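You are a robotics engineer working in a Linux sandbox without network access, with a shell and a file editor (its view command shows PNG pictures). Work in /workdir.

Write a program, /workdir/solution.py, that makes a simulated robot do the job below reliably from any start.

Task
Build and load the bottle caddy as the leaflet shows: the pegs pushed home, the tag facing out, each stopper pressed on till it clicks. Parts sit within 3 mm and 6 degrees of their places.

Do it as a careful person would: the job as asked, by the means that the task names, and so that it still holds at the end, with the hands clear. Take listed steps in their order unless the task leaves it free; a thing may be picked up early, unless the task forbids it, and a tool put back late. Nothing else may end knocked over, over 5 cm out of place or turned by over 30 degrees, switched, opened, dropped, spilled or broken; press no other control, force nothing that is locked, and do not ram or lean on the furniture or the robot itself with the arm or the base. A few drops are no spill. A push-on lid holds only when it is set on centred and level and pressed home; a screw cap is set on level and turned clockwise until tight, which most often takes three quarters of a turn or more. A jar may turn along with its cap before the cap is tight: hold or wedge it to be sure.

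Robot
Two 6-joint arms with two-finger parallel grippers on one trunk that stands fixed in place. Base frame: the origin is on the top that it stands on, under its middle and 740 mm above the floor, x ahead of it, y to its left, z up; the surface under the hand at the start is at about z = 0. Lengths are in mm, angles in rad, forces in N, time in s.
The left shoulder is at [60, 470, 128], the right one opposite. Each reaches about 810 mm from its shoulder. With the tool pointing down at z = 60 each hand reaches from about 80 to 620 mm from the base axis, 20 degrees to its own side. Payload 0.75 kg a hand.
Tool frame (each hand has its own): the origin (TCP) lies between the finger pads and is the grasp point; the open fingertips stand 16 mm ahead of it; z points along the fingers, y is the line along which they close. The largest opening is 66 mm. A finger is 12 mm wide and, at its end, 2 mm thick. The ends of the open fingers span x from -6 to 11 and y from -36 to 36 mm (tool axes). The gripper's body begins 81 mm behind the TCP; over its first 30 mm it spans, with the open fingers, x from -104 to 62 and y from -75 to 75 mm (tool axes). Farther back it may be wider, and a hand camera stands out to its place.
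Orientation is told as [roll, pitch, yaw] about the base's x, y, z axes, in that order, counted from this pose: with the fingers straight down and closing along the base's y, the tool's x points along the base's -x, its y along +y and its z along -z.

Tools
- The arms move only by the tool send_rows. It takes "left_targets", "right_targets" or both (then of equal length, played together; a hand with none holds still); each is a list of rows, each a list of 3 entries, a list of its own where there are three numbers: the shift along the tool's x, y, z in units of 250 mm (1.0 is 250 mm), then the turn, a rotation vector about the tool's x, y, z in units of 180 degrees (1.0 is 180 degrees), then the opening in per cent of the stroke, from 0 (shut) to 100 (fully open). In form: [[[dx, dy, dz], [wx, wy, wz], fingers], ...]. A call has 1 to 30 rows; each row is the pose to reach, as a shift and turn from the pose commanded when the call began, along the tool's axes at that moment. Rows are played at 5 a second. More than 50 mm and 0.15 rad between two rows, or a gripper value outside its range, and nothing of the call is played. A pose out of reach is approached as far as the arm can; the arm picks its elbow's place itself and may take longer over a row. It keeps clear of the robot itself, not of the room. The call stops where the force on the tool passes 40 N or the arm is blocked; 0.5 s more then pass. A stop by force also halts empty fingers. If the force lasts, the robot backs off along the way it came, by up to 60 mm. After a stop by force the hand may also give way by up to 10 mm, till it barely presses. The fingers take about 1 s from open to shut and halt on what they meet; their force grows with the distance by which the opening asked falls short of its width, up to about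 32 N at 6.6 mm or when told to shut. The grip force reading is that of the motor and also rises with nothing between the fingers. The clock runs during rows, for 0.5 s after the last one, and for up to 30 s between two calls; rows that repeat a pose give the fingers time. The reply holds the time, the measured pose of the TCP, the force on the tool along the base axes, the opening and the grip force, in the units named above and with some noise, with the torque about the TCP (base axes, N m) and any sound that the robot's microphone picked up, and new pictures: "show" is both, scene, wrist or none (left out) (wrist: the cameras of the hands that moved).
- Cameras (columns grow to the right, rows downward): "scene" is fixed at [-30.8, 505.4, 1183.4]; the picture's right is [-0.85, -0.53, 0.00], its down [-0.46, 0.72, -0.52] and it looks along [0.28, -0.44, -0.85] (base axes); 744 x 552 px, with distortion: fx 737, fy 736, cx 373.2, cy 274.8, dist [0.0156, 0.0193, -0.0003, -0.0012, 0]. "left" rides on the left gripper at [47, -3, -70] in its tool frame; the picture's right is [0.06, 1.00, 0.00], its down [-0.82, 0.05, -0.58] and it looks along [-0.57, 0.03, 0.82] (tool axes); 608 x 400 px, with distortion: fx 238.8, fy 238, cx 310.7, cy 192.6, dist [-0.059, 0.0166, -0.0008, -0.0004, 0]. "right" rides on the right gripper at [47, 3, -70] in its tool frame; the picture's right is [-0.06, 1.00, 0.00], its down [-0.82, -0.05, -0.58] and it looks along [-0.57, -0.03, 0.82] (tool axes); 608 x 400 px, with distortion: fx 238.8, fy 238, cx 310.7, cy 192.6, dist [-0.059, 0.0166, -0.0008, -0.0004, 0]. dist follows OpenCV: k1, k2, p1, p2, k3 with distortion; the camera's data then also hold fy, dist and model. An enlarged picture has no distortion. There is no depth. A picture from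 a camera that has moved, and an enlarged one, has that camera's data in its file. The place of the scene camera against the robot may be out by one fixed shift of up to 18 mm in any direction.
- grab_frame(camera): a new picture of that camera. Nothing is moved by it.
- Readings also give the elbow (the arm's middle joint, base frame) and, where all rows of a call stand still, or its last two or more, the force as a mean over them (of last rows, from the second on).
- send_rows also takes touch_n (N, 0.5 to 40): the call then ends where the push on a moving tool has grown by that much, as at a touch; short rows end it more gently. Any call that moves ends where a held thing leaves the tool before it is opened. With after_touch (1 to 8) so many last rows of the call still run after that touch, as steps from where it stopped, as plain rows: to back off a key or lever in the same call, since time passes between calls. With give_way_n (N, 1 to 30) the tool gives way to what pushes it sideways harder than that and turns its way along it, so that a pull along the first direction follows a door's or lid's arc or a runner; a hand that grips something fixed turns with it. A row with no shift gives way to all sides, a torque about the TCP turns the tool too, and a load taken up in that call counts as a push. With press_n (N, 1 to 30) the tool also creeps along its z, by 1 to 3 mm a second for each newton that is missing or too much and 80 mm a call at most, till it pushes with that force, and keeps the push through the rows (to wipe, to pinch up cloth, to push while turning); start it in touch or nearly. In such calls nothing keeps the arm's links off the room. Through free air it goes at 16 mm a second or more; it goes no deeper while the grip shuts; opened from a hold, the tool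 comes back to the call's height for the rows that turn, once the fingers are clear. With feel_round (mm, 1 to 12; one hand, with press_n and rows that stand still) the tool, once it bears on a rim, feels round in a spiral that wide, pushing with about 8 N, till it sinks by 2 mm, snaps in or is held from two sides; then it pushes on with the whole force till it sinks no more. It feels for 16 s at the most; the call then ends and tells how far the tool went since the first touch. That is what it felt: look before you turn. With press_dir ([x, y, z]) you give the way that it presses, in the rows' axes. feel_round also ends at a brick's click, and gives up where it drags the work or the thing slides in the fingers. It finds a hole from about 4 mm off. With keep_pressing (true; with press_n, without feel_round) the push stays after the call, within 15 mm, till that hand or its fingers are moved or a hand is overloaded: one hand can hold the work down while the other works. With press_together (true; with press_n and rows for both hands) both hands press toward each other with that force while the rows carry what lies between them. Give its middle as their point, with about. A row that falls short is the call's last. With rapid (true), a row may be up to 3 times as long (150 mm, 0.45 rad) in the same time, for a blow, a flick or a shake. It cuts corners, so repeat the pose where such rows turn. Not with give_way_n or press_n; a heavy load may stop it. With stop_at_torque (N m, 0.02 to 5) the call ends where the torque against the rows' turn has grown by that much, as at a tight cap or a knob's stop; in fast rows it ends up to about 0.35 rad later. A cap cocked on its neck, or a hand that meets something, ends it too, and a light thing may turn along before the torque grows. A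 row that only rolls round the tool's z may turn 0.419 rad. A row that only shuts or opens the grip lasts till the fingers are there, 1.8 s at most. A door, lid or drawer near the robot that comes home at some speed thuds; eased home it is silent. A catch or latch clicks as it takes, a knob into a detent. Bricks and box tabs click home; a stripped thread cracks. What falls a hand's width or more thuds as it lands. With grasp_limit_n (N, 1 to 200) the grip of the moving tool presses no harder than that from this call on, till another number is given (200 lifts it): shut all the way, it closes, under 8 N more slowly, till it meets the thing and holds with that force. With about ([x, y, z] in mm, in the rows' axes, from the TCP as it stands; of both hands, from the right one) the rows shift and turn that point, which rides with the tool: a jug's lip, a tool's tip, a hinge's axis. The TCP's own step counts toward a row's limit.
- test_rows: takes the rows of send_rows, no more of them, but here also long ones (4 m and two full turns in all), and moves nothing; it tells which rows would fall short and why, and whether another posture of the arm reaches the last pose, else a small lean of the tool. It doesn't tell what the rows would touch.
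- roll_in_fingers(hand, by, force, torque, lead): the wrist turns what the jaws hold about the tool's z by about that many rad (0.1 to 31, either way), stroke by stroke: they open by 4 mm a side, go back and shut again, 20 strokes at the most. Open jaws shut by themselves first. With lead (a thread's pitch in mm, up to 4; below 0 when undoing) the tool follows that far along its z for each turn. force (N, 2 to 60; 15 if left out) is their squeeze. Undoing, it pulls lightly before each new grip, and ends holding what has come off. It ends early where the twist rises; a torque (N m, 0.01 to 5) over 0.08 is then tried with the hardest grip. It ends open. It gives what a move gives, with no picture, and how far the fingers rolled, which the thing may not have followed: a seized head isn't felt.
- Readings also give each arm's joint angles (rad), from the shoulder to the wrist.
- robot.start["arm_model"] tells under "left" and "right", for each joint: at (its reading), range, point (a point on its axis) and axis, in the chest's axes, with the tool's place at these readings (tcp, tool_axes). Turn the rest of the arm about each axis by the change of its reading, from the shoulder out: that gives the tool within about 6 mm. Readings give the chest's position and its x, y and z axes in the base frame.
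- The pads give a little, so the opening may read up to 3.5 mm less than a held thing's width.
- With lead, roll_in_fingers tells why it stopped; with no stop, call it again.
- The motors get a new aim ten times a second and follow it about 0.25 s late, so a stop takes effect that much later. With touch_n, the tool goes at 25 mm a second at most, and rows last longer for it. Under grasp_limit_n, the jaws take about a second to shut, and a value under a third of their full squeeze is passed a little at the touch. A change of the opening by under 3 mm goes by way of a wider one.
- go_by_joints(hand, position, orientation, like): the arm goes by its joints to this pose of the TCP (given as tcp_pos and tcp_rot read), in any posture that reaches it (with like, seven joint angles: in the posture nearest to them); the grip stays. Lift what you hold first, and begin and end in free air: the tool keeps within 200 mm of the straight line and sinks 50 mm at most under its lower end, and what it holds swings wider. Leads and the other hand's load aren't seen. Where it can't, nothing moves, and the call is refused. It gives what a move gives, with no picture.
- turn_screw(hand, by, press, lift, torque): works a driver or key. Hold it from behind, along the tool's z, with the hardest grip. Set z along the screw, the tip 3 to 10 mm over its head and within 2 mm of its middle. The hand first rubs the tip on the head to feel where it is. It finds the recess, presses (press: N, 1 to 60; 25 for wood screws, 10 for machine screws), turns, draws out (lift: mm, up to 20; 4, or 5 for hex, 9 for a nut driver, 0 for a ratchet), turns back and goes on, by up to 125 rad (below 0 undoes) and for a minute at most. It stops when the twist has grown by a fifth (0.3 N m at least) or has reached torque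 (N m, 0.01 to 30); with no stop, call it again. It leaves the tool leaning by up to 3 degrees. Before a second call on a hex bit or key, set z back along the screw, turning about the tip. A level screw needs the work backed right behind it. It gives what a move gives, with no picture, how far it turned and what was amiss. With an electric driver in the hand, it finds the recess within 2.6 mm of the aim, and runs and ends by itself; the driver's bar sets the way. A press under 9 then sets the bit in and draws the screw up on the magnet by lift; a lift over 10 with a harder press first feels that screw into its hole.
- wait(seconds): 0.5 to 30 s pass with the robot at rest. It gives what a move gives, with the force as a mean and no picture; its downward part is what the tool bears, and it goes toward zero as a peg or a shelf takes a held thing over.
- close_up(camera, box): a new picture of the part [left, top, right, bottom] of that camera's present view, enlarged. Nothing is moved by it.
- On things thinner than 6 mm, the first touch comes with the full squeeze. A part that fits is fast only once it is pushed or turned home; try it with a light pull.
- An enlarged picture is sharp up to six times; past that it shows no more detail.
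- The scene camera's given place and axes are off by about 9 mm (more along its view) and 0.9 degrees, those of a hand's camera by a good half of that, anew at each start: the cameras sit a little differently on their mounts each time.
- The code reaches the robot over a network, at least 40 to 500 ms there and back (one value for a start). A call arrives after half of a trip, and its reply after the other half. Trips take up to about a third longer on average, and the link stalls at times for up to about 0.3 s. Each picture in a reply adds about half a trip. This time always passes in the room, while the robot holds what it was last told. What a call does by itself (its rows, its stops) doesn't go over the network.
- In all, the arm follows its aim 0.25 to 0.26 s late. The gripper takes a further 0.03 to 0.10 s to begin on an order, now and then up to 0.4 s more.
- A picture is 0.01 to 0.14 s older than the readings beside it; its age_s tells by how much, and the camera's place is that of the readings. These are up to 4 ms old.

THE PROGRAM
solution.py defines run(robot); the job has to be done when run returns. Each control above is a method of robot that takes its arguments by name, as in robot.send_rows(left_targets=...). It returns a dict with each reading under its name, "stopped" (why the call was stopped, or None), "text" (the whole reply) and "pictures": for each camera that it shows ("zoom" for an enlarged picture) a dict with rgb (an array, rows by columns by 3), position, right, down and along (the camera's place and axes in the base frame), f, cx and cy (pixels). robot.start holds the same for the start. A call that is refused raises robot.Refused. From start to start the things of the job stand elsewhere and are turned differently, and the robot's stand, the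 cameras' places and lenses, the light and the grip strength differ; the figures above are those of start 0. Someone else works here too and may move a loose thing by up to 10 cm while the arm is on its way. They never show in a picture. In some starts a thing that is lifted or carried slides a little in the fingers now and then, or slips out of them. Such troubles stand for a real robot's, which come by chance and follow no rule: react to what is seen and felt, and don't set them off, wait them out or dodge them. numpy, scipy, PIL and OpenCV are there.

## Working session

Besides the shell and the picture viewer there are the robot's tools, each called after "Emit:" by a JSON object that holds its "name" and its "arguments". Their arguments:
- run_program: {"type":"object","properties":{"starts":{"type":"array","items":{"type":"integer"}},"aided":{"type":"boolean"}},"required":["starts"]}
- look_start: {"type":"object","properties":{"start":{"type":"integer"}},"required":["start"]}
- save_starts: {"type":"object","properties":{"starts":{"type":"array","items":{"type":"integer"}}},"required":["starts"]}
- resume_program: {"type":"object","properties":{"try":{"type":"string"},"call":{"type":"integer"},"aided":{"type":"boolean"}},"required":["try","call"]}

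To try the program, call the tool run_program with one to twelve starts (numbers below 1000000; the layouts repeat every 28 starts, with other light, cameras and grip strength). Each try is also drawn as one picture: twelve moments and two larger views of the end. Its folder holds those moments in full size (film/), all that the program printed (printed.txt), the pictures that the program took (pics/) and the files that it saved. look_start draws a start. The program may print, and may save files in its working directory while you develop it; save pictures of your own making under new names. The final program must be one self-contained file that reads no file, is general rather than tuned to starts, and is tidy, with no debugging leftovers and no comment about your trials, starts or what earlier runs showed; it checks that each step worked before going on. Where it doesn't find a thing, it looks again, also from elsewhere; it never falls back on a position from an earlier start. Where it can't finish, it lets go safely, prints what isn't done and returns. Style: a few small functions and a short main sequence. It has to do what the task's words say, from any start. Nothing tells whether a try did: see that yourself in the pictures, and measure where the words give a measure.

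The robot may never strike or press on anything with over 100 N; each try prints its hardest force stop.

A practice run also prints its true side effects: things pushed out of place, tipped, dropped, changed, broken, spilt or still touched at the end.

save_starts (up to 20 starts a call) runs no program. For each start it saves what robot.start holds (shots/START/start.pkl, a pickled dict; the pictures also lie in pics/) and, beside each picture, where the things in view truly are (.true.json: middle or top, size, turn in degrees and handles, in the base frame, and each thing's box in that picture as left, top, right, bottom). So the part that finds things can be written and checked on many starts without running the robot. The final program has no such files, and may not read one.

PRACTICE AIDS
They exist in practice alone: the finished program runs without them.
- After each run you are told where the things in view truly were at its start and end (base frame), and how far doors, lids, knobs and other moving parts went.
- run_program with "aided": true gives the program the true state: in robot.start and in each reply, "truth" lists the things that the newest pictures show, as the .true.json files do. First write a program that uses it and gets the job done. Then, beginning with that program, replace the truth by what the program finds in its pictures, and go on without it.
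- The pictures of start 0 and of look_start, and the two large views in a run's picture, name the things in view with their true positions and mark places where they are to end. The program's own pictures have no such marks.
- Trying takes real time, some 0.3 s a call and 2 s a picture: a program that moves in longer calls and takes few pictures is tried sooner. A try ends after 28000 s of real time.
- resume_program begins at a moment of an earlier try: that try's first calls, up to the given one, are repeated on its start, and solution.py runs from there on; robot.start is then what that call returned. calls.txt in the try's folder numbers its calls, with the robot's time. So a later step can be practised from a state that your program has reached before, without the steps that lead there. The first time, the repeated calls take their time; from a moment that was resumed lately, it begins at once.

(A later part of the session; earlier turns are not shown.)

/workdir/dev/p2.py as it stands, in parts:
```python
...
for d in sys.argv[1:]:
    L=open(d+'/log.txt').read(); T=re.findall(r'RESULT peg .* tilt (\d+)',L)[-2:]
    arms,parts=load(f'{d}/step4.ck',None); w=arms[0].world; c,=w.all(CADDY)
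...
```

```bash
cd /workdir && for d in runs/028*; do echo "## $d"; grep -E "^(RESULT peg|FINAL|WAIT|HEARD)" $d/log.txt | sed 's/RESULT peg//; s/\[\] TRUE ng peg//; s/ [a-z]*:0\b//g' | cut -c1-110; grep " P " $d/log.txt | tail -6 | cut -c1-100; done
```

```text
## runs/028_start199
 [ 1.2 -0.4 -0.7 -1.7 -3.2 11.5]  tilt 12 yaw -105.0 z [56.0, 80.0]
WAIT 315 caddy 0/-108.0 g peg 12/-105.0
WAIT 322 caddy 0/-108.0 g peg 12/-105.0
WAIT 330 caddy 0/-108.0 g peg 12/-105.0
WAIT 341 caddy 0/-108.0 g peg 12/-105.0
WAIT 354 caddy 0/-108.0 g peg 12/-105.0
WAIT 368 caddy 0/-108.0 g peg 12/-105.0
WAIT 385 caddy 0/-108.0 g peg 12/-105.0
WAIT 404 caddy 0/-108.0 g peg 12/-105.0
WAIT 425 caddy 0/-108.0 g peg 12/-105.0
 [ 1.2 -0.1 -0.5 -1.1 -3.3 16.1]  tilt 15 yaw 74.0 z [55.0, 80.0]
WAIT 566 caddy 0/-107.0 g peg 15/74.0 g peg 15/-105.0
WAIT 573 caddy 0/-107.0 g peg 15/74.0 g peg 15/-105.0
WAIT 582 caddy 0/-107.0 g peg 15/74.0 g peg 15/-105.0
WAIT 592 caddy 0/-107.0 g peg 15/74.0 g peg 15/-105.0
WAIT 605 caddy 0/-107.0 g peg 15/74.0 g peg 15/-105.0
WAIT 620 caddy 0/-107.0 g peg 15/74.0 g peg 15/-105.0
WAIT 637 caddy 0/-107.0 g peg 15/74.0 g peg 15/-105.0
WAIT 655 caddy 0/-107.0 g peg 15/74.0 g peg 15/-105.0
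WAIT 676 caddy 0/-107.0 g peg 15/74.0 g peg 15/-105.0
FINAL peg:15 peg:15
c272 P [ -9. -33. 4.] rel [-0.5 -3.6 0.3 -0.2 -0.1 -0.1]  
c272 P [ 6. 28. 2.] [-78.8 -30.1 74.3]  
c273 P [ -9. -37. 1.] rel [-0.2 -4.1 1.2 -0.3 0. -0.1]  EXTRA stopped in row 3 (right hand): the for
c273 P [ 5. 28. -0.] [-79.9 -31. 74.2]  EXTRA stopped in row 3 (right hand): the force on the tool p
c274 P [-0. -2. -6.] rel [-0.6 -5.8 1.2 -0.4 -0.1 -0.1]  
c274 P [ 1. 4. -4.] [-80.1 -28.3 75.3]  
## runs/028_start239
 [ 1.2 0.3 -0. -0.1 -3.5 -0.9]  tilt 4 yaw -155.0 z [57.0, 78.0]
WAIT 349 caddy 0/-155.0 g peg 4/-155.0
WAIT 356 caddy 0/-155.0 g peg 4/-155.0
WAIT 365 caddy 0/-155.0 g peg 4/-155.0
WAIT 376 caddy 0/-155.0 g peg 4/-155.0
WAIT 389 caddy 0/-155.0 g peg 4/-155.0
WAIT 404 caddy 0/-155.0 g peg 4/-155.0
WAIT 421 caddy 0/-155.0 g peg 4/-155.0
WAIT 440 caddy 0/-155.0 g peg 4/-155.0
WAIT 461 caddy 0/-155.0 g peg 4/-155.0
 [ 1.2 -0.3 -0.5 -0.6 -3.3 15.3]  tilt 15 yaw 25.0 z [55.0, 80.0]
WAIT 599 caddy 0/-155.0 g peg 15/-155.0 g peg 15/25.0
WAIT 606 caddy 0/-155.0 g peg 15/-155.0 g peg 15/25.0
WAIT 614 caddy 0/-155.0 g peg 15/-155.0 g peg 15/25.0
WAIT 625 caddy 0/-155.0 g peg 15/-155.0 g peg 15/25.0
WAIT 638 caddy 0/-155.0 g peg 15/-155.0 g peg 15/25.0
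WAIT 653 caddy 0/-155.0 g peg 15/-155.0 g peg 15/25.0
WAIT 670 caddy 0/-155.0 g peg 15/-155.0 g peg 15/25.0
WAIT 689 caddy 0/-155.0 g peg 15/-155.0 g peg 15/25.0
WAIT 710 caddy 0/-155.0 g peg 15/-155.0 g peg 15/25.0
FINAL tag:1 peg:15 peg:15
c274 P [-15. -6. 1.] rel [ 0.4 1.2 0.6 -0.5 0.3 -0.1]  
c274 P [17. 9. -4.] [-82.4 -34.3 75.2]  
c275 P [-17. -10. 0.] rel [ 0.1 1.2 0.7 -0.5 0.3 0. ]  EXTRA stopped in row 3 (left hand): the arm w
c275 P [18. 10. -4.] [-82.6 -34.9 75.6]  EXTRA stopped in row 3 (left hand): the arm was blocked (ha
c276 P [-1. -4. -8.] rel [-0.6 1.2 1. -0.4 0.2 -0.1]  
c276 P [ 8. -4. -6.] [-82.9 -34.5 77.6]  
## runs/028_start241
 [ 1.2 0.5 -0.3 0.2 -3.5 -2.2]  tilt 4 yaw 57.0 z [57.0, 78.0]
WAIT 362 caddy 0/57.0 g peg 4/57.0
WAIT 369 caddy 0/57.0 g peg 4/57.0
WAIT 378 caddy 0/57.0 g peg 4/57.0
WAIT 389 caddy 0/57.0 g peg 4/57.0
WAIT 402 caddy 0/57.0 g peg 4/57.0
WAIT 417 caddy 0/57.0 g peg 4/57.0
WAIT 434 caddy 0/57.0 g peg 4/57.0
WAIT 453 caddy 0/57.0 g peg 4/57.0
WAIT 474 caddy 0/57.0 g peg 4/57.0
 [ 1.2 0.2 -0.2 0. -3.6 -1.3]  tilt 4 yaw -113.0 z [57.0, 78.0]
WAIT 645 caddy 0/67.0 g peg 4/-113.0 g peg 15/66.0
WAIT 652 caddy 0/67.0 g peg 4/-113.0 g peg 15/66.0
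WAIT 661 caddy 0/67.0 g peg 4/-113.0 g peg 15/66.0
WAIT 672 caddy 0/67.0 g peg 4/-113.0 g peg 15/66.0
WAIT 685 caddy 0/67.0 g peg 4/-113.0 g peg 15/66.0
WAIT 700 caddy 0/67.0 g peg 4/-113.0 g peg 15/66.0
WAIT 717 caddy 0/67.0 g peg 4/-113.0 g peg 15/66.0
WAIT 736 caddy 0/67.0 g peg 4/-113.0 g peg 15/66.0
WAIT 756 caddy 0/67.0 g peg 4/-113.0 g peg 15/66.0
FINAL peg:4 peg:15
c297 P [14. 30. -2.] rel [-0.6 2.8 -2.4 1.1 0.1 0.6]  
c297 P [-15. -30. 2.] [-75.8 37. 74.2]  
c298 P [16. 32. -1.] rel [-0.9 2.9 -2.8 1.1 0.2 0.7]  EXTRA stopped in row 3 (left hand): the arm wa
c298 P [-18. -31. -0.] [-76. 36.6 73.9]  EXTRA stopped in row 3 (left hand): the arm was blocked (ha
c299 P [-2. 6. -8.] rel [-2.3 4.9 -3.1 1.3 0. 0.7]  
c299 P [ 1. -4. -4.] [-74.3 40. 76.4]  
```

```bash
cd /workdir
grep -B9 -A5 "refused" runs/027_start225/log.txt | cut -c1-130; grep -B9 -A1 "peg was not where" runs/027_start228/log.txt | cut -c1-130; grep -B3 -A10 "slipped" runs/027_start238/log.txt | cut -c1-130;  grep -B8 -A3 "handle was not" runs/027_start235/log.txt | cut -c1-130
```

```text
o50 c220 caddy 0.99 /100 s0.3 [-0.1 -0.3 0.2 -0. -0. 0. ]  
o50 c220 peg 0.78 0.78 0.88 /32 s0.2 [ 0.2 -0.1 -0.1 -0.4 0.1 -0.2]  rel [ 1.9 0.2 -0. -1.6 -4.4 -16.4]
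o51 c221 caddy 0.99 /118 s1.1 [ 0.3 0.1 -0.1 0. 0. -0. ]  
o51 c221 peg 0.82 /40 s0.6 [-0.2 -0.2 -0.1 0.2 -0.2 0.4]  rel [ 1.7 -0.1 -0.1 -1.5 -4.6 -16.1]
BRACED left 1.0
KEYS {'left hand out of reach, approached as far as the arm can': "row 23 (row 23: the arm would meet the robot's body; short by 1
c222 F [-1. -1. 5.]  EXTRA left hand out of reach, approached as far as the arm can: row 23 (row 23: the arm would meet the robot'
o52 c223 caddy 0.91 /216 s1.1 [ 0.4 -1.2 0.2 -0. 0.1 0.2]  
settle 0.5 in 1
TROUBLE peg: the robot refused a move: row 1 steps farther than a row can; nothing moved
LET_GO peg tool y in caddy [-0. 1.] [ 1.9 -1. -0.3]
c230 F [3. 4. 1.] rel [ 2. -1.4 -0.7 -1.4 -4.6 -16.3]
o53 c236 caddy 0.88 /543 s1.1 [-0.8 0.2 -0.1 -0.1 0.1 0.1]  
o54 c239 caddy 0.99 /292 s0.8 [ 0.6 -0.1 0.4 -0.1 -0.2 -0.1]  
o54 c239 peg 0.94 /82 s1.7 [ 0.2 -0.3 0. -0.9 -0.1 -14.8]  
c137 F [-0. -2. -1.] rel [ 58.1 156.5 67.2 -9.8 0.3 0.2]
TAKE right peg [135. 16. 9.] c139
o25 c143 peg 0.93 /122 s2.1 [-1.3 0.3 -1.3 -0.7 -1. 0.1]  
o26 c145 peg 0.00 0.00 0.00 /130 s0.4 [-0.2 0.1 0.1 -0. 0. -0. ] NOT SEEN 
o27 c147 peg 0.00 0.00 0.00 /120 s0.1 [ 0. 0. -0. -0. 0. -0.] NOT SEEN 
LOOK_FOR peg [135. 15. 9.] c147
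o28 c149 peg 0.90 /155 s0.2 [ 0. -0.8 0.1 -0.9 -0. -0. ]  
o29 c149 peg 1.00 /37 s2.1 [ 0.4 -0. 0.5 -3.1 -0.1 0. ]  
found peg [166. -56. 9.] 0.30 2
TROUBLE peg: the peg was not where it had been
TAKE left peg [428. 234. 9.] c152
o30 c156 peg 0.18 0.23 0.22 /111 s2.0 [-0.2 3.6 0.2 6.4 -0.1 0.1] NOT SEEN 
LOOK_FOR peg [428. 234. 9.] c156
o31 c158 peg 0.93 /158 s0.4 [ 0.4 -0. -0.5 0.2 -0.1 0. ]  
o32 c158 peg 0.95 /41 s1.0 [ 0.1 -0.4 -1. 0. 0. -0. ]  
found peg [443. 237. 9.] 0.95 2
TROUBLE peg: the peg was not where it had been
o33 c162 caddy 0.90 /563 s1.0 [ 0.7 0.6 -0. 0. 0.1 -0. ]  
o14 c86 handle 0.70 0.71 0.71 /76 s0.8 [-0.3 0.3 0.7 0.1 -0.1 0.1]  
settle 0.4 in 1
c90 F [-1. 2. 0.] 
TROUBLE handle: the handle has slipped out
o15 c96 stand 0.98 /85 s0.9 [-0.4 -0.4 -0.1 0.1 0.1 0.1]  
o15 c96 handle 0.92 /277 s1.2 [-16.4 0.1 0.4 -0. -0.3 -0. ]  
TAKE left handle [287. 219. 91.] c98
o16 c101 stand 0.81 /246 s1.1 [-1.8 -0.1 -0.2 -0. 0.3 -0. ]  
o16 c101 handle 0.88 /102 s0.5 [-0. 0. 0.4 0.2 -0.1 0.3]  
o17 c103 stand 0.82 /257 s1.0 [-0.2 -0. 0.4 0. -0.2 -0. ]  
o17 c103 handle 0.83 /96 s0.6 [-0.1 0. 0.6 0. 0. 0.1]  
settle 0.7 in 0
c106 F [1. 1. 5.] 
o18 c108 handle 0.97 /71 s0.8 [ 4.2 -0. 0.5 0. -1.6 -0.1]  rel [ 223.6 -159.8 30.4 0.3 1.6 -25. ]
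o10 c66 tag 0.99 /226 s2.1 [-0.5 0.5 0.6 1. 0.1 -0.2]  
o11 c66 stand 0.81 /192 s1.4 [ 0.7 2.1 0.1 0.1 -0. 0.1]  
o11 c66 handle 0.99 /243 s1.0 [-0.3 0.2 0. 0.5 -0.2 -0.2]  
o11 c66 tag 1.00 /87 s1.9 [ 1. -0.2 -0.4 0. 0.1 -0. ]  
o12 c66 stand 0.82 /259 s0.8 [-0.7 0.9 0.1 0. 0. 0.1]  
o12 c66 handle 0.69 /214 s3.5 [-0.5 -1.6 -0.3 -0.5 0.4 -0.4]  
o12 c66 tag 0.94 /69 s1.8 [ 0.2 -0.2 -0.9 -0.1 -0. -0.4]  
found stand [293. 285. 15.] 0.31 3
TROUBLE handle: the handle was not where it had been
TAKE left handle [335. 303. 92.] c69
o13 c73 stand 0.91 /352 s0.7 [ 1.1 -0.5 -0.1 -0.1 -0.2 -0.1]  
o13 c73 handle 0.99 /178 s2.2 [-0.8 -1.3 1.8 -0.3 0.1 0.2]  
```

```bash
cd /workdir && wc -l src/*.py && cat src/m_main.py
```

```text
   113 src/a_geometry.py
   176 src/b_shapes.py
   156 src/c_vision.py
   101 src/d_kinematics.py
    87 src/e_world.py
   329 src/f_arm.py
    74 src/g_look.py
   234 src/h_find.py
   140 src/j_handle.py
   238 src/k_fit.py
   246 src/l_plan.py
   258 src/m_main.py
  2152 total


# ---------------------------------------------------------------- doing and checking the steps

def take_part(step, arm, thing, grip, lift):
    """Take the step's part; should that have to be done again, another grip is preferred."""
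    step.costs += 0.4 * (step.kind.grips == grip).all((1, 2))
    take(arm, thing, grip, step.kind.width, lift)
    step.part = thing
    return arm


def make_way(arms, step, caddy, direct):
    """Move the part, a bottle or the caddy where that costs less than going on directly; tells whether it did."""
    effort = partial(step_effort, arms, step, caddy)
    cost, *move = best_relay(arms, step, caddy) if direct > AWKWARD - 1 else (np.inf,)
    if min(direct, cost) > AWKWARD:
        cost, *move = cheapest([(cost, *move), best_clearing(arms, caddy, effort)])
    if min(direct, cost) > AWKWARD:
        toil, *shove = best_shift(arms, caddy, effort)
        if toil < min(direct + 1, cost + 1, effort() if min(direct, cost) < np.inf else np.inf):
            shift_caddy(caddy, *shove)
            return True
    if cost < direct:
        arm, thing, grip, pose = move
        take(arm, thing, grip, KINDS[thing.shape].width, KINDS[thing.shape].lift)
        put_down(arm, pose)
    return cost < direct


def fetch(arms, step, caddy):
    """Take a part for the step; where no hand could bring it in, first move the part, a bottle or the caddy."""
    for _ in range(5):
        check_table(arms)
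        cost, *how = best_take(arms, step, caddy)
        if not make_way(arms, step, caddy, cost):
            if cost == np.inf:
                break
            return take_part(step, *how, step.kind.lift)
    raise Trouble("no hand can bring the part to its place")


def bring_in(arm, step, caddy):
    """Carry the held part to where its way into the caddy begins."""
    grip = inverse(step.part.local)
    costs = step.placing(arm, step.part, caddy, np.zeros(1), grip[None])[:, 0]
    starts = caddy.pose @ shift(*step.way) @ step.seat @ step.kind.turns @ grip
    park(arm.partner)
    arm.travel(starts[np.argmin(np.minimum(costs, 10 - joint_room(arm.postures(starts))))], 0.6)
    arm.world.observe(arm.zoom(caddy.corners, 20), caddy, 0, NUDGED)


def put_in(arms, step, caddy):
    """Fit the step's part, be it on the table, in a hand or askew in its seat; returns the arm that did it."""
    if step.askew:
        cost, *how = best_take(arms, step, caddy)
        step.askew = False
        if cost == np.inf:
            raise Trouble(f"no hand can grip the {step.part.name} to set it right")
        arm = take_part(step, *how, 0 if step in PEGS else 8)
    else:
        arm = next((arm for arm in arms if arm.load), None) or fetch(arms, step, caddy)
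        bring_in(arm, step, caddy)
    step.kind.fit(arm, step.part, caddy, step.turned(caddy))
    if arm.load:
        let_go(arm, caddy)
    arm.glide(arm.pose @ shift(z=-40), 50)
    return arm


def expected(step, caddy):
    """The seat of a part that was let go of, the pose in which it has likely come to rest, and the doubt of that."""
    thing, seat = step.part, step.turned(caddy)
    if step in LOADING:
        return seat, levelled(thing.local, seat[2, 3]), (2, 2, 0, 0, 0, 0)
    rest = seat @ shift(z=(inverse(seat) @ thing.local)[2, 3])
    if step in PEGS:
        return seat, rest @ shift(1.2) @ turn(y=-3.5 * DEG), (0, 0.3, 4, 1, 0.7, 10)
    return seat, rest, (1, 1, 4, 1, 1, 1)


def measure(arms, step, caddy):
    """Look at a part that was let go of; its pose as seen from its seat."""
    thing, world = step.part, arms[0].world
    seat, rest, doubt = expected(step, caddy)
    if step in CLOSING:
        seat, rest = (inverse(caddy.pose) @ stopper_seat(world, caddy.pose @ pose) for pose in (seat, rest))
    world.place(thing, rest, SEATED, caddy)
    spot = apply(thing.pose, [step.kind.press_spot])
    looks = [(arm, True) for arm in arms[::-1]] if step in PEGS else itertools.product(arms, (False, True))
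    for arm, move in looks:
        if move:
            park(arm.partner)
            view_from_aside(arm, spot, sides_of(caddy, step.sides), 170 if step in PEGS else 300)
        view = arm.zoom(thing.corners, 45)
        if not move and (gaps(thing, view.pose[None, :3, 3])[0] < 170 or not view.shows(view.project(spot)).all()):
            continue
        place_seen = world.observe(view, caddy, 0, NUDGED, SHOVED)
        place_seen |= step in CLOSING and world.observe(view, bottle_under(world, thing.pose))
        if place_seen and world.observe(view, thing, doubt, (3, 3, 15, 8, 8, 3), axes=thing.pose):
            return inverse(seat) @ thing.local
    try:
        look_for(arms[0], world.place(thing, levelled(thing.pose), ADRIFT))
    except Lost:
        world.place(thing, rest, SEATED, caddy)
    raise Trouble(f"the {thing.name} isn't seen in its place")


def press_down(arms, step, caddy):
    """Press a part home with one hand's fingertips."""
    spot = apply(step.part.pose, step.kind.press_spot)
    cost, arm, tool = cheapest(best_poke(arm, spot, -UP) for arm in arms)
    if cost == np.inf:
        raise Trouble(f"no hand reaches the {step.part.name} to press on it")
    tool = inverse(caddy.pose) @ tool
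    park(arm.partner)
    fingertips_to(arm, caddy, tool, -UP)
    push([(arm, caddy.pose @ tool, -UP)], 29 if step in CLOSING else 16, (step.part.local - step.seat)[2, 3] + 7)
    arm.glide(shift(z=35) @ arm.pose, 50)
    return arm


def is_askew(step, offset, leeway):
    """Whether a part has to be gripped again to be set right."""
    if step in PEGS:
        return offset[2, 3] < 0.3 - leeway or abs(heading(offset[:3, 0])) > 1.8 * leeway * DEG
    if step in LOADING:
        return norm(offset[:3, 3]) > leeway
    return step in CLOSING and offset[2, 2] < np.cos(9 * DEG)


def see_seated(arms, step, caddy, leeway):
    """Check that a part sits in its place, and press it home if it stands too high or hasn't clicked."""
    for pressed in range(3):
        offset = measure(arms, step, caddy)
        step.askew = is_askew(step, offset, leeway)
        if step.askew:
            break
        if step in CLOSING:
            leeway = 3.5 if step.heard[-1:] == ["snap"] else 1.5 if pressed else -np.inf
        if step in PEGS or offset[2, 3] < leeway:
            if step in BUILDING:
                arms[0].world.place(step.part, step.turned(caddy), SEATED, caddy)
            return
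        arm = press_down(arms, step, caddy)
        arms = [arm.partner, arm]
    raise Trouble(f"the {step.part.name} doesn't sit right")


def draw_back(arm):
    """Move the hand straight back, or its load straight out, till it is clear or the arm's reach ends."""
    thing, way = arm.load, -arm.pose[:3, 2]
    if thing:
        way = -thing.pose[:3, 2] if thing.shape is PEG and thing.pose[2, 3] > 50 else UP
    tools = np.array([shift(*far * way) @ arm.pose for far in range(0, 121 if thing else 71, 10)])
    joints = arm.postures(tools)
    room = arm.room(joints, load=thing and (thing.shape, thing.local), partner=False)
    reached = np.cumprod(joint_room(joints) >= min(-0.1, joint_room(joints[0])))
    best = np.argmax(np.minimum(room, 12)[:reached.sum()])
    if best:
        arm.glide(tools[best], 30)


def find_fallen(arm, thing, step, caddy):
    """Look for a thing that has slipped out: in its seat if it was over that, in its slot or on the table."""
    stand, = arm.world.all(STAND)
    if thing is step.part and norm((thing.pose - caddy.pose @ step.seat)[:2, 3]) < 25:
        arm.world.place(thing, step.turned(caddy), SEATED, caddy)
    elif thing.shape in SLOTS:
        arm.world.place(thing, SLOTS[thing.shape], (12, 0, 0, 0, 0, 0), stand, stand.pose)
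        view_from_aside(arm, thing.corners, sides_of(stand, [(x, -1, 1.5) for x in (-1, 0, 1)]))
        look_at(arm, thing)
    else:
        look_for(arm, thing)


def recover(arm, step, caddy, afresh):
    """After trouble: draw the hand back, look for what it has lost, and put down what it shouldn't keep."""
    if arm.load and step in PEGS and norm((arm.load.pose - caddy.pose @ step.seat)[:3, 3]) < 12:
        let_go(arm, caddy, gap=26)
    thing = arm.load
    if thing and arm.width < KINDS[thing.shape].width / 2 - 0.5:
        arm.world.place(thing, levelled(thing.pose), ADRIFT)
    if not arm.load and arm.opening < arm.width + 2:
        arm.open(arm.width + 16)
    if not arm.anchored:
        arm.anchor()
    draw_back(arm)
    if thing and not arm.load:
        arm.open(STROKE)
        find_fallen(arm, thing, step, caddy)
    elif thing and KINDS[thing.shape].rests and (afresh or thing is not step.part):
        set_aside(arm)


def regroup(arms, step, caddy, afresh):
    """Get ready for another attempt; to begin afresh, the part is put down and the caddy looked for."""
    for arm in arms:
        recover(arm, step, caddy, afresh)
    if afresh:
        arm = min(arms, key=lambda arm: (arm.load is not None, norm(arm.shoulder[:3, 3] - caddy.middle)))
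        view_from_aside(arm, caddy.corners, distance=350)
        look_at(arm, caddy)


def do_step(arms, step, caddy):
    """Bring one part to its place and see that it sits there, trying again after trouble."""
    arms[0].world.heard, arm = step.heard, arms[1]
    for attempt in range(8):
        try:
            if attempt:
                regroup(arms, step, caddy, afresh=attempt % 2 == 0 and not step.askew)
            if step.part is None or step.part.parent is not caddy or step.askew:
                arm = put_in(arms, step, caddy)
            see_seated([arm.partner, arm], step, caddy, leeway=min(2.9, 2 + 0.3 * attempt))
            return
        except (Trouble, arm.robot.Refused) as trouble:
            print(f"{step.name}: {trouble}")
    if not step.askew:
        raise Trouble("too many attempts went wrong")
    print(f"Not done: a {step.part.name} is put in, but isn't seen within 3 mm and 6 degrees of its place.")


def wake(arms):
    """Raise the arms and draw them in."""
    for arm in arms:
        arm.anchor()
        with suppress(Trouble):
            arm.glide(arm.shoulder @ shift(*380 * unit((arm.pose - arm.shoulder)[:2, 3]), 200) @ DOWN, 200)
    for arm in arms:
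        park(arm)


def retire(arms):
    """Put down what is still held and take the hands out of the way."""
    for arm in sorted(arms, key=lambda arm: arm.load is None) * 2:
        with suppress(Trouble, arm.robot.Refused):
            draw_back(arm)
            if arm.load:
                set_aside(arm)
            park(arm)


def run(robot):
    world, steps = World(), BUILDING + LOADING + CLOSING
    arms = [Arm(robot, side, world) for side in ("left", "right")]
    arms[0].partner, arms[1].partner = arms[::-1]
    try:
        wake(arms)
        take_stock(arms)
        caddy, = world.all(CADDY)
        steps = BUILDING + farthest_first(LOADING, arms[1], caddy) + farthest_first(CLOSING, arms[1], caddy)
        while steps:
            do_step(arms, steps[0], caddy)
            steps.pop(0)
    except (Trouble, Lost, robot.Refused) as reason:
        print(f"Stopped, as {reason}. Not done: {', '.join(step.name for step in steps)}.")
    retire(arms)
```

```bash
cd /workdir && cat src/k_fit.py
```

```text
# ---------------------------------------------------------------- fitting each kind of part

def wiggle(rows, period=8):
    """Shares of the way done, each with a growing swing from side to side."""
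    share = np.arange(1, rows + 1) / rows
    return zip(share, np.sin(2 * np.pi * share * rows / period) * np.minimum(1, 0.3 + 1.5 * share))


def sides_of(frame, ways):
    return unit(np.array(ways, float)) @ frame.pose[:3, :3].T


def slot_in(arm, board, caddy, seat):
    """Set a board into its grooves, first one lower corner and then the other, and work it down."""
    half, depth = board.shape.bounds[1, 0], 77.8 if board.shape is HANDLE else 51.7
    first = -1 if inverse(board.local)[0, 3] > 0 else 1
    corners, tilt = [(first * half, 0, 0), (-first * half, 0, 0)], 3.8 * DEG

    def tool(sink, lean=0.0, out=0.0, aside=0.0, swing=0.0):
        corner = shift(first * (half + out), aside, depth - sink) @ turn(z=swing / half / 2) @ turn(y=first * lean)
        return caddy.pose @ seat @ corner @ shift(-first * half) @ inverse(board.local)

    def sunk():
        return depth - apply(inverse(caddy.pose @ seat) @ board.pose, corners)[:, 2]

    def start_corner():
        if sunk().max() > -2:
            with arm.in_touch():
                arm.glide(shift(z=sunk().max() + 6) @ arm.pose, 30)
        arm.glide(tool(-5, tilt, -1.2), 25)
        arm.settle(tool(-3, tilt, -1.2), (1.1, 0.7, 1.5, 1, 1, 0.6), board.pose, apply(board.local, corners[0]))
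        return [tool(-2 + 7.5 * share, tilt, -1.2, 2.5 * swing) for share, swing in wiggle(16)]

    def other_corner():
        with arm.in_touch():
            arm.glide(tool(5.5, tilt, 0.5), 15)
            arm.settle(tool(6, tilt, 0.8), (1.1, 0.7, 1.5, 1, 1, 1), board.pose, apply(board.local, corners[1]), 3)
        return [tool(7 + 3 * share, tilt * (1 - 0.6 * share), 1.5, 0, 2.5 * swing) for share, swing in wiggle(16)]

    ways = [(0.6 * i, j, 0.9) for i in (1, -1) for j in (1, -1)]
    view_from_aside(arm.partner, board.corners - 30 * UP, sides_of(board, ways), 280)
    watch(arm, caddy, np.r_[board.corners, caddy.corners])
    for attempt in range(10):
        path = start_corner() if sunk()[0] < 2 or attempt % 4 == 0 else other_corner()
        with arm.in_touch():
            arm.follow(path)
        watch(arm, caddy, np.r_[board.corners, caddy.corners])
        if sunk().min() > 2:
            break
    else:
        raise Trouble(f"the {board.name} doesn't find its grooves")
    lag, home = 0.0, tool(depth)
    with arm.in_touch():
        for _ in range(25):
            start = sunk().mean()
            if start > depth - 2:
                return
            step = min(10, depth + 1 - start)
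            arm.play([arm.onward(home, -UP, step)], pace=0.1)
            lag = max(0, 0.7 * lag + start + step - sunk().mean())
            if lag > 6:
                start = sunk().mean()
                arm.follow([tool(start + 4 * share, 0, 2 * np.sin(5 * np.pi * share), 2.5 * swing)
                            for share, swing in wiggle(24, 6)])
                watch(arm, caddy, np.r_[board.corners, caddy.corners])
                lag, home = 0.0, tool(depth)


def best_brace(arm, caddy, side, partner=False):
    """The cost, arm and tool pose that best hold one end wall of the caddy, beside its peg hole."""
    return cheapest(best_poke(arm, apply(caddy.pose, (78 * side, y, 75)), -side * caddy.pose[:3, 0], partner)
                    for y in (-32, 32))


@contextmanager
def braced(arm, caddy, side):
    """Hold the fingertips against one end of the caddy for a while; gives that push, if the hand reaches there."""
    cost, _, tool = best_brace(arm, caddy, side, partner=True)
    if cost == np.inf:
        yield []
        return
    tool, way = inverse(caddy.pose) @ tool, np.array([-side, 0, 0])
    fingertips_to(arm, caddy, tool, way)
    yield [(arm, caddy.pose @ tool, caddy.pose[:3, :3] @ way)]
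    arm.glide(caddy.pose @ shift(*-35 * way) @ tool, 40)


def insert_peg(arm, peg, caddy, seat):
    """Line the pin up with its hole, and push it home while the other hand keeps the caddy from sliding."""
    def tool(out, aside=0.0, up=0.0):
        return caddy.pose @ seat @ shift(up, aside, -out) @ inverse(peg.local)

    def look_on():
        view_from_aside(arm.partner, points, sides_of(caddy, [(0.3 * side, 1, 0.5), (0.3 * side, -1, 0.5)]), 280)

    def left_out():
        watch(arm, caddy, np.r_[peg.corners, points], 35, both=True)
        return -(inverse(caddy.pose @ seat) @ peg.pose)[2, 3]

    def feel_in(start, end, width, rows):
        with arm.in_touch():
            arm.follow([tool(start + (end - start) * share, width * swing, width * np.sin(3 * np.pi * share))
                        for share, swing in wiggle(rows, 6)])

    def find_hole():
        for attempt in range(5):
            arm.glide(tool(32), 30)
            left_out()
            arm.settle(tool(29), (0.7, 0.7, 2, 1.5, 1.5, 3), peg.pose, apply(peg.local, (0, 0, 34)))
            feel_in(27, 18, attempt, 24 if attempt else 6)
            if left_out() < 22.5:
                return
            with arm.in_touch():
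                arm.glide(shift(*-12 * peg.pose[:3, 2]) @ arm.pose, 30)
        raise Trouble("the peg doesn't find its hole")

    points, side = apply(caddy.pose @ seat, np.outer((5, -15, -35), UP)), np.sign(seat[0, 3])
    look_on()
    if left_out() > 15:
        find_hole()
        push([(arm, tool(7), (caddy.pose @ seat)[:3, 2])], most=26, beyond=0)
    for attempt in range(4):
        out = left_out()
        with braced(arm.partner, caddy, -side) as brace:
            if out > 10.5:
                feel_in(out, out - 2, 1.3, 12)
            push([(arm, tool(0), (caddy.pose @ seat)[:3, 2]), *brace], most=18, beyond=12 * len(brace))
            if out < 10.5 + 0.7 * attempt:
                let_go(arm, caddy, gap=26)
                arm.world.place(peg, seat, SEATED, arm.world.loosen(caddy, NUDGED))
                return
        look_on()
    raise Trouble("the peg sticks")


def slide_tag(arm, tag, caddy, seat):
    """Lay the tag's lower edge against the wall above its holder, and slide it down."""
    def tool(high, inward=0.0, aside=0.0):
        return caddy.pose @ seat @ shift(aside, inward, high) @ turn(x=1.5 * DEG) @ inverse(tag.local)

    def place():
        watch(arm, caddy, np.r_[tag.corners, apply(caddy.pose @ seat, [(0, 0, 0)])], 45, both=True)
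        return (inverse(caddy.pose @ seat) @ tag.pose)[:3, 3]

    ways = [(0.6 * i, j, 0.8) for i in (1, -1) for j in (1, -1)]
    view_from_aside(arm.partner, tag.corners - 40 * UP, sides_of(tag, ways), 260)
    for attempt in range(5):
        place()
        arm.glide(tool(42, -5), 30)
        arm.glide(tool(31, -3), 25)
        arm.settle(tool(29, -2.5), (0.6, 1.5, 2, 1, 1, 1), tag.pose, tag.local[:3, 3])
        with arm.in_touch():
            arm.glide(tool(28, 1.5), 10)
            arm.follow([tool(26 - 8 * share, 1.5, (1.5 + 0.7 * attempt) * swing) for share, swing in wiggle(16)])
            _, inward, high = place()
            if high < 21.5 and inward > -3:
                arm.glide(shift(z=3 - high) @ arm.pose, 20)
                return
            arm.glide(shift(z=15) @ arm.pose, 30)
    raise Trouble("the tag doesn't find its holder")


def lower_bottle(arm, bottle, caddy, seat):
    """Lower the bottle into the middle of its compartment."""
    def tool(high):
        return caddy.pose @ seat @ shift(z=high) @ inverse(bottle.local)

    def height():
        return (bottle.pose - caddy.pose @ seat)[2, 3]

    ways = sides_of(caddy, [(0.5 * i, np.sign(seat[1, 3]), 1) for i in (1, 0, -1)])
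    view_from_aside(arm.partner, apply(caddy.pose @ seat, np.outer((60, 85, 110, 170), UP)), ways, 340)
    for high in (high for high in (90, 84, 35, 7, 1.5) if high < height() + 15):
        watch(arm, caddy, np.r_[bottle.corners, caddy.corners], both=high == 7)
        if high < 10 and height() > 45:
            raise Trouble("the bottle doesn't go in")
        arm.glide(tool(high), min(30, 10 + high))
        arm.settle(tool(high), (0.9, 0.9, min(3, high), 1, 1, 8), caddy.pose, bottle.local[:3, 3], 3 if high > 2 else 6)
    centre_bottle(arm, bottle, caddy, seat)


def centre_bottle(arm, bottle, caddy, seat):
    """Let the bottle stand free and see where it stands; if that is off, grip it again and move it by so much."""
    for attempt in range(5):
        let_go(arm, caddy, gap=15)
        arm.world.place(bottle, levelled(bottle.local, seat[2, 3]), SEATED, caddy)
        view = arm.partner.zoom(np.r_[bottle.corners, caddy.corners], 15)
        seen = arm.world.observe(view, caddy, 0, NUDGED) and arm.world.observe(view, bottle, (3, 3, 0, 0, 0, 0))
        off = (bottle.pose - caddy.pose @ seat)[:2, 3]
        if not seen or norm(off) < 1.3 + 0.15 * attempt or attempt == 4:
            return
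        with arm.in_touch():
            arm.open(0)
        arm.world.place(bottle, inverse(arm.pose) @ bottle.pose, GRIPPED, arm, arm.pose @ PAD)
        goal = shift(*-off, 1.5) @ arm.pose
        arm.glide(shift(z=7) @ goal, 15)
        arm.glide(goal, 10)
        arm.settle(goal, (0.6, 0.6, 1, 1, 1, 8), caddy.pose, bottle.local[:3, 3])


def past_neighbours(x, y):
    """Directions from which no other bottle is before or behind the one that stands at x, y in the caddy."""
    return [(-0.7 * x, y, 25), (x, -0.6 * y, 25)]


def press_stopper(arm, stopper, caddy, seat):
    """Set the stopper on its bottle's mouth and press till it clicks."""
    bottle = bottle_under(arm.world, caddy.pose @ seat)
    neck = apply(bottle.pose, np.outer((130, 175, 195, 225), UP))

    def tool(high):
        return stopper_seat(arm.world, caddy.pose @ seat) @ shift(z=high) @ inverse(stopper.local)

    for _ in range(2):
        view_from_aside(arm.partner, neck, sides_of(caddy, past_neighbours(*seat[:2, 3])), 270)
        for high in (45, 17):
            watch(arm, caddy, np.r_[neck, stopper.corners, bottle.corners], 30, True, bottle)
            arm.glide(tool(high), 30)
        arm.settle(tool(14), (0.9, 0.9, 2, 1.2, 1.2, 5), caddy.pose, stopper.local[:3, 3])
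        with arm.in_touch():
            arm.glide(tool(4), 15)
            push([(arm, tool(0), -UP)], most=29)
            if arm.world.heard[-1:] == ["snap"]:
                return
            arm.glide(shift(z=45) @ arm.pose, 20)
        arm.world.loosen(stopper, SLID, arm.pose @ PAD)
    raise Trouble("the stopper doesn't click")


def bottle_under(world, seat):
    return min(world.all(*BOTTLES.values()), key=lambda bottle: norm((bottle.pose - seat)[:2, 3]))


def stopper_seat(world, seat):
    """The seat, moved onto the mouth of the bottle that stands there."""
    return shift(*(apply(bottle_under(world, seat).pose, 178 * UP) - seat[:3, 3])[:2]) @ seat
```

```bash
cd /workdir && cat src/j_handle.py
```

```text
# ---------------------------------------------------------------- taking, watching, pressing and letting go

CREPT, SLID, SWUNG = (1, 0.3, 1, 0.6, 1.5, 0.4), (5, 0.5, 5, 2, 7, 1), (14, 1, 14, 4, 22, 2)
GRIPPED, SEATED = (1.2, 0.8, 1.2, 1, 1, 1), (0.5, 0.5, 0.2, 0.2, 0.2, 0.3)
ROUND = range(0, 360, 30)


def grips_at(spots, leans, yaws=(0,), frame=np.eye(4)):
    """Costs and tool poses that bring the pads to these (x, z) spots, at leans and yaws in degrees."""
    grips = [((min(abs(lean), 180 - lean) / 35) ** 2,
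              frame @ turn(z=yaw * DEG) @ shift(x, 0, z) @ turn(y=lean * DEG) @ turn(z=flip))
             for (x, z), lean, yaw, flip in itertools.product(spots, leans, yaws, (0, np.pi))]
    return np.array([cost for cost, _ in grips]), np.array([grip for _, grip in grips]) @ DOWN @ inverse(PAD)


def in_sight(arm, thing):
    """Measure a thing that stands on the table, in the stand or in the caddy; tells whether it was seen."""
    world, view = arm.world, arm.zoom(thing.corners, 20)
    if thing.parent:
        seen = world.observe(view, thing.parent, 0, NUDGED, SHOVED)
        if thing.parent.shape is CADDY:
            return world.observe(view, thing) or seen
        world.loosen(thing, RATTLED, thing.pose)
    return world.observe(view, thing, 0, NUDGED, SHOVED)


def look_at(arm, thing):
    if not in_sight(arm, thing):
        look_for(arm, thing)
        raise Trouble(f"the {thing.name} was not where it had been")


def take(arm, thing, grip, width, lift):
    """Look at the thing from close by, grip it and lift it."""
    park(arm.partner)
    arm.failed_takes.append(arm.postures(thing.pose @ grip))
    arm.travel(thing.pose @ grip @ shift(z=-HOVER))
    arm.open(width + 44)
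    look_at(arm, thing)
    arm.glide(thing.pose @ grip @ shift(z=-34), 60)
    if not in_sight(arm, thing):
        arm.glide(thing.pose @ grip @ shift(z=-HOVER), 60)
        look_at(arm, thing)
    arm.opening = width + 18
    arm.glide(thing.pose @ grip @ shift(z=-30), 40)
    arm.glide(thing.pose @ grip, 30)
    with arm.in_touch():
        arm.settle(thing.pose @ grip, (1.6, 1.2, 1.6, 1.2, 2, 1.2), tries=3)
        if arm.open(0)["stopped"] or not -3 < arm.width - width < 2.5 + 10 * abs(grip[2, 1]):
            arm.open(width + 18)
            arm.glide(arm.pose @ shift(z=-HOVER), 60)
            raise Trouble(f"the fingers missed the {thing.name}")
    arm.failed_takes.pop()
    held = inverse(arm.pose) @ thing.pose
    arm.world.place(thing, shift(y=-(held @ grip)[1, 3]) @ held, GRIPPED, arm, arm.pose @ PAD)
    if lift:
        arm.glide(shift(z=lift) @ arm.pose, 40)
        check_load(arm, arm.zoom(thing.corners, 8))


def check_load(holder, view, creep=CREPT):
    """Learn from a view how the held thing sits in the fingers; tells whether it was seen."""
    if holder.width < 1:
        raise Trouble(f"the {holder.load.name} has slipped out")
    return holder.world.observe(view, holder.load, creep, SLID, SWUNG, axes=holder.pose @ PAD)


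def watch(holder, caddy, points, margin=25, both=False, bottle=None):
    """Measure the held thing against the caddy, or a bottle in it, with the other hand's camera or with both."""
    thing, world, place_seen, thing_seen = holder.load, holder.world, False, False
    for arm in (holder.partner, holder):
        if both or not (place_seen and thing_seen):
            view = arm.zoom(points, margin)
            place_seen |= world.observe(view, caddy, *([0] if place_seen else [NUDGED, SHOVED]))
            place_seen |= bool(bottle) and world.observe(view, bottle, (0.7, 0.7, 0, 0, 0, 0))
            thing_seen |= check_load(holder, view, 0 if thing_seen else CREPT)
    if not (place_seen and thing_seen):
        raise Trouble(f"the {thing.name} isn't seen at the caddy")


def let_go(arm, parent=None, gap=10):
    """Open the fingers a little; the thing then belongs to the parent."""
    thing = arm.load
    local = thing.pose if parent is None else inverse(parent.pose) @ thing.pose
    with arm.in_touch():
        arm.open(arm.width + gap, rest=3)
    arm.world.place(thing, local, (1.5, 1.5, 1.5, 1, 1, 2), parent)


def best_poke(arm, spot, way, partner=False):
    """The cost, arm and tool pose with which the shut fingertips best press along way on a spot."""
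    _, grips = grips_at([(0, 0)], range(0, 61, 15), ROUND, shift(*spot))
    grips = grips @ shift(z=-5)
    aligned = grips[:, :3, 2] @ way
    costs = 4 * (1 - aligned) + sum(strain(arm, shift(*-out * way) @ grips, 4, (), partner, 0) for out in (9, 45))
    costs[(aligned < -0.3) | (joint_room(arm.postures(shift(*25 * way) @ grips)) < -0.1)] = np.inf
    return costs.min(), arm, grips[costs.argmin()]


def fingertips_to(arm, caddy, tool, way):
    """Bring the shut fingertips close before a tool pose, which like way is given in the caddy's frame."""
    arm.opening = 4
    arm.travel(caddy.pose @ shift(*-45 * way) @ tool)
    arm.world.observe(arm.zoom(caddy.corners, 20), caddy, 0, NUDGED)
    arm.glide(caddy.pose @ shift(*-10 * way) @ tool, 35)
    arm.settle(caddy.pose @ shift(*-8 * way) @ tool, (1.5, 1.5, 2, 3, 3, 3), point=PAD[:3, 3], tries=3)


def move_together(aims, rows):
    """Move the aims of one arm or both in one call, and rest."""
    targets = {arm.side + "_targets": [arm.row(origin, aim) for origin in [arm.aim]
                                       for aim in [*np.linspace(origin, goal, rows + 1)[1:], goal, goal]]
               for arm, goal in aims.items()}
    first = next(iter(aims))
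    first.call(first.robot.send_rows, **targets)
    for arm in aims:
        arm.anchored &= not arm.halted
        if arm.reply["stopped"]:
            arm.give_up_aim()


def push(pushes, most, beyond=7):
    """Each arm presses along its way to beyond a tool pose, or till a click or so many newtons; then it eases."""
    def way_left():
        return np.array([arm.miss(tool, PAD[:3, 3])[:3] @ way for arm, tool, way in pushes])

    first, heard = pushes[0][0], len(pushes[0][0].world.heard)
    left, blocked = [way_left()] * 3, np.zeros(len(pushes))
    for count in range(25):
        move_together({arm: arm.onward(tool, way, 3, share) for (arm, tool, way), share in zip(pushes, blocked)}, 1)
        left.append(way_left())
        blocked = np.clip(1 - (left[-2] - left[-1]) / 2, 0, 1)
        force = np.mean([-way @ arm.reply.get(arm.side + "_mean force", -40 * way) for arm, _, way in pushes])
        stalled = count > 3 and (left[-3] - left[-1]).sum() < 1.5
        clicked = first.world.heard[heard:][-1:] == ["snap"]
        if clicked or first.halted or force > most + 6 * (not stalled) or left[-1].mean() < -beyond:
            break
    move_together({arm: arm.postures(shift(*way) @ arm.pose) + arm.sag for arm, _, way in pushes}, 5)
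```

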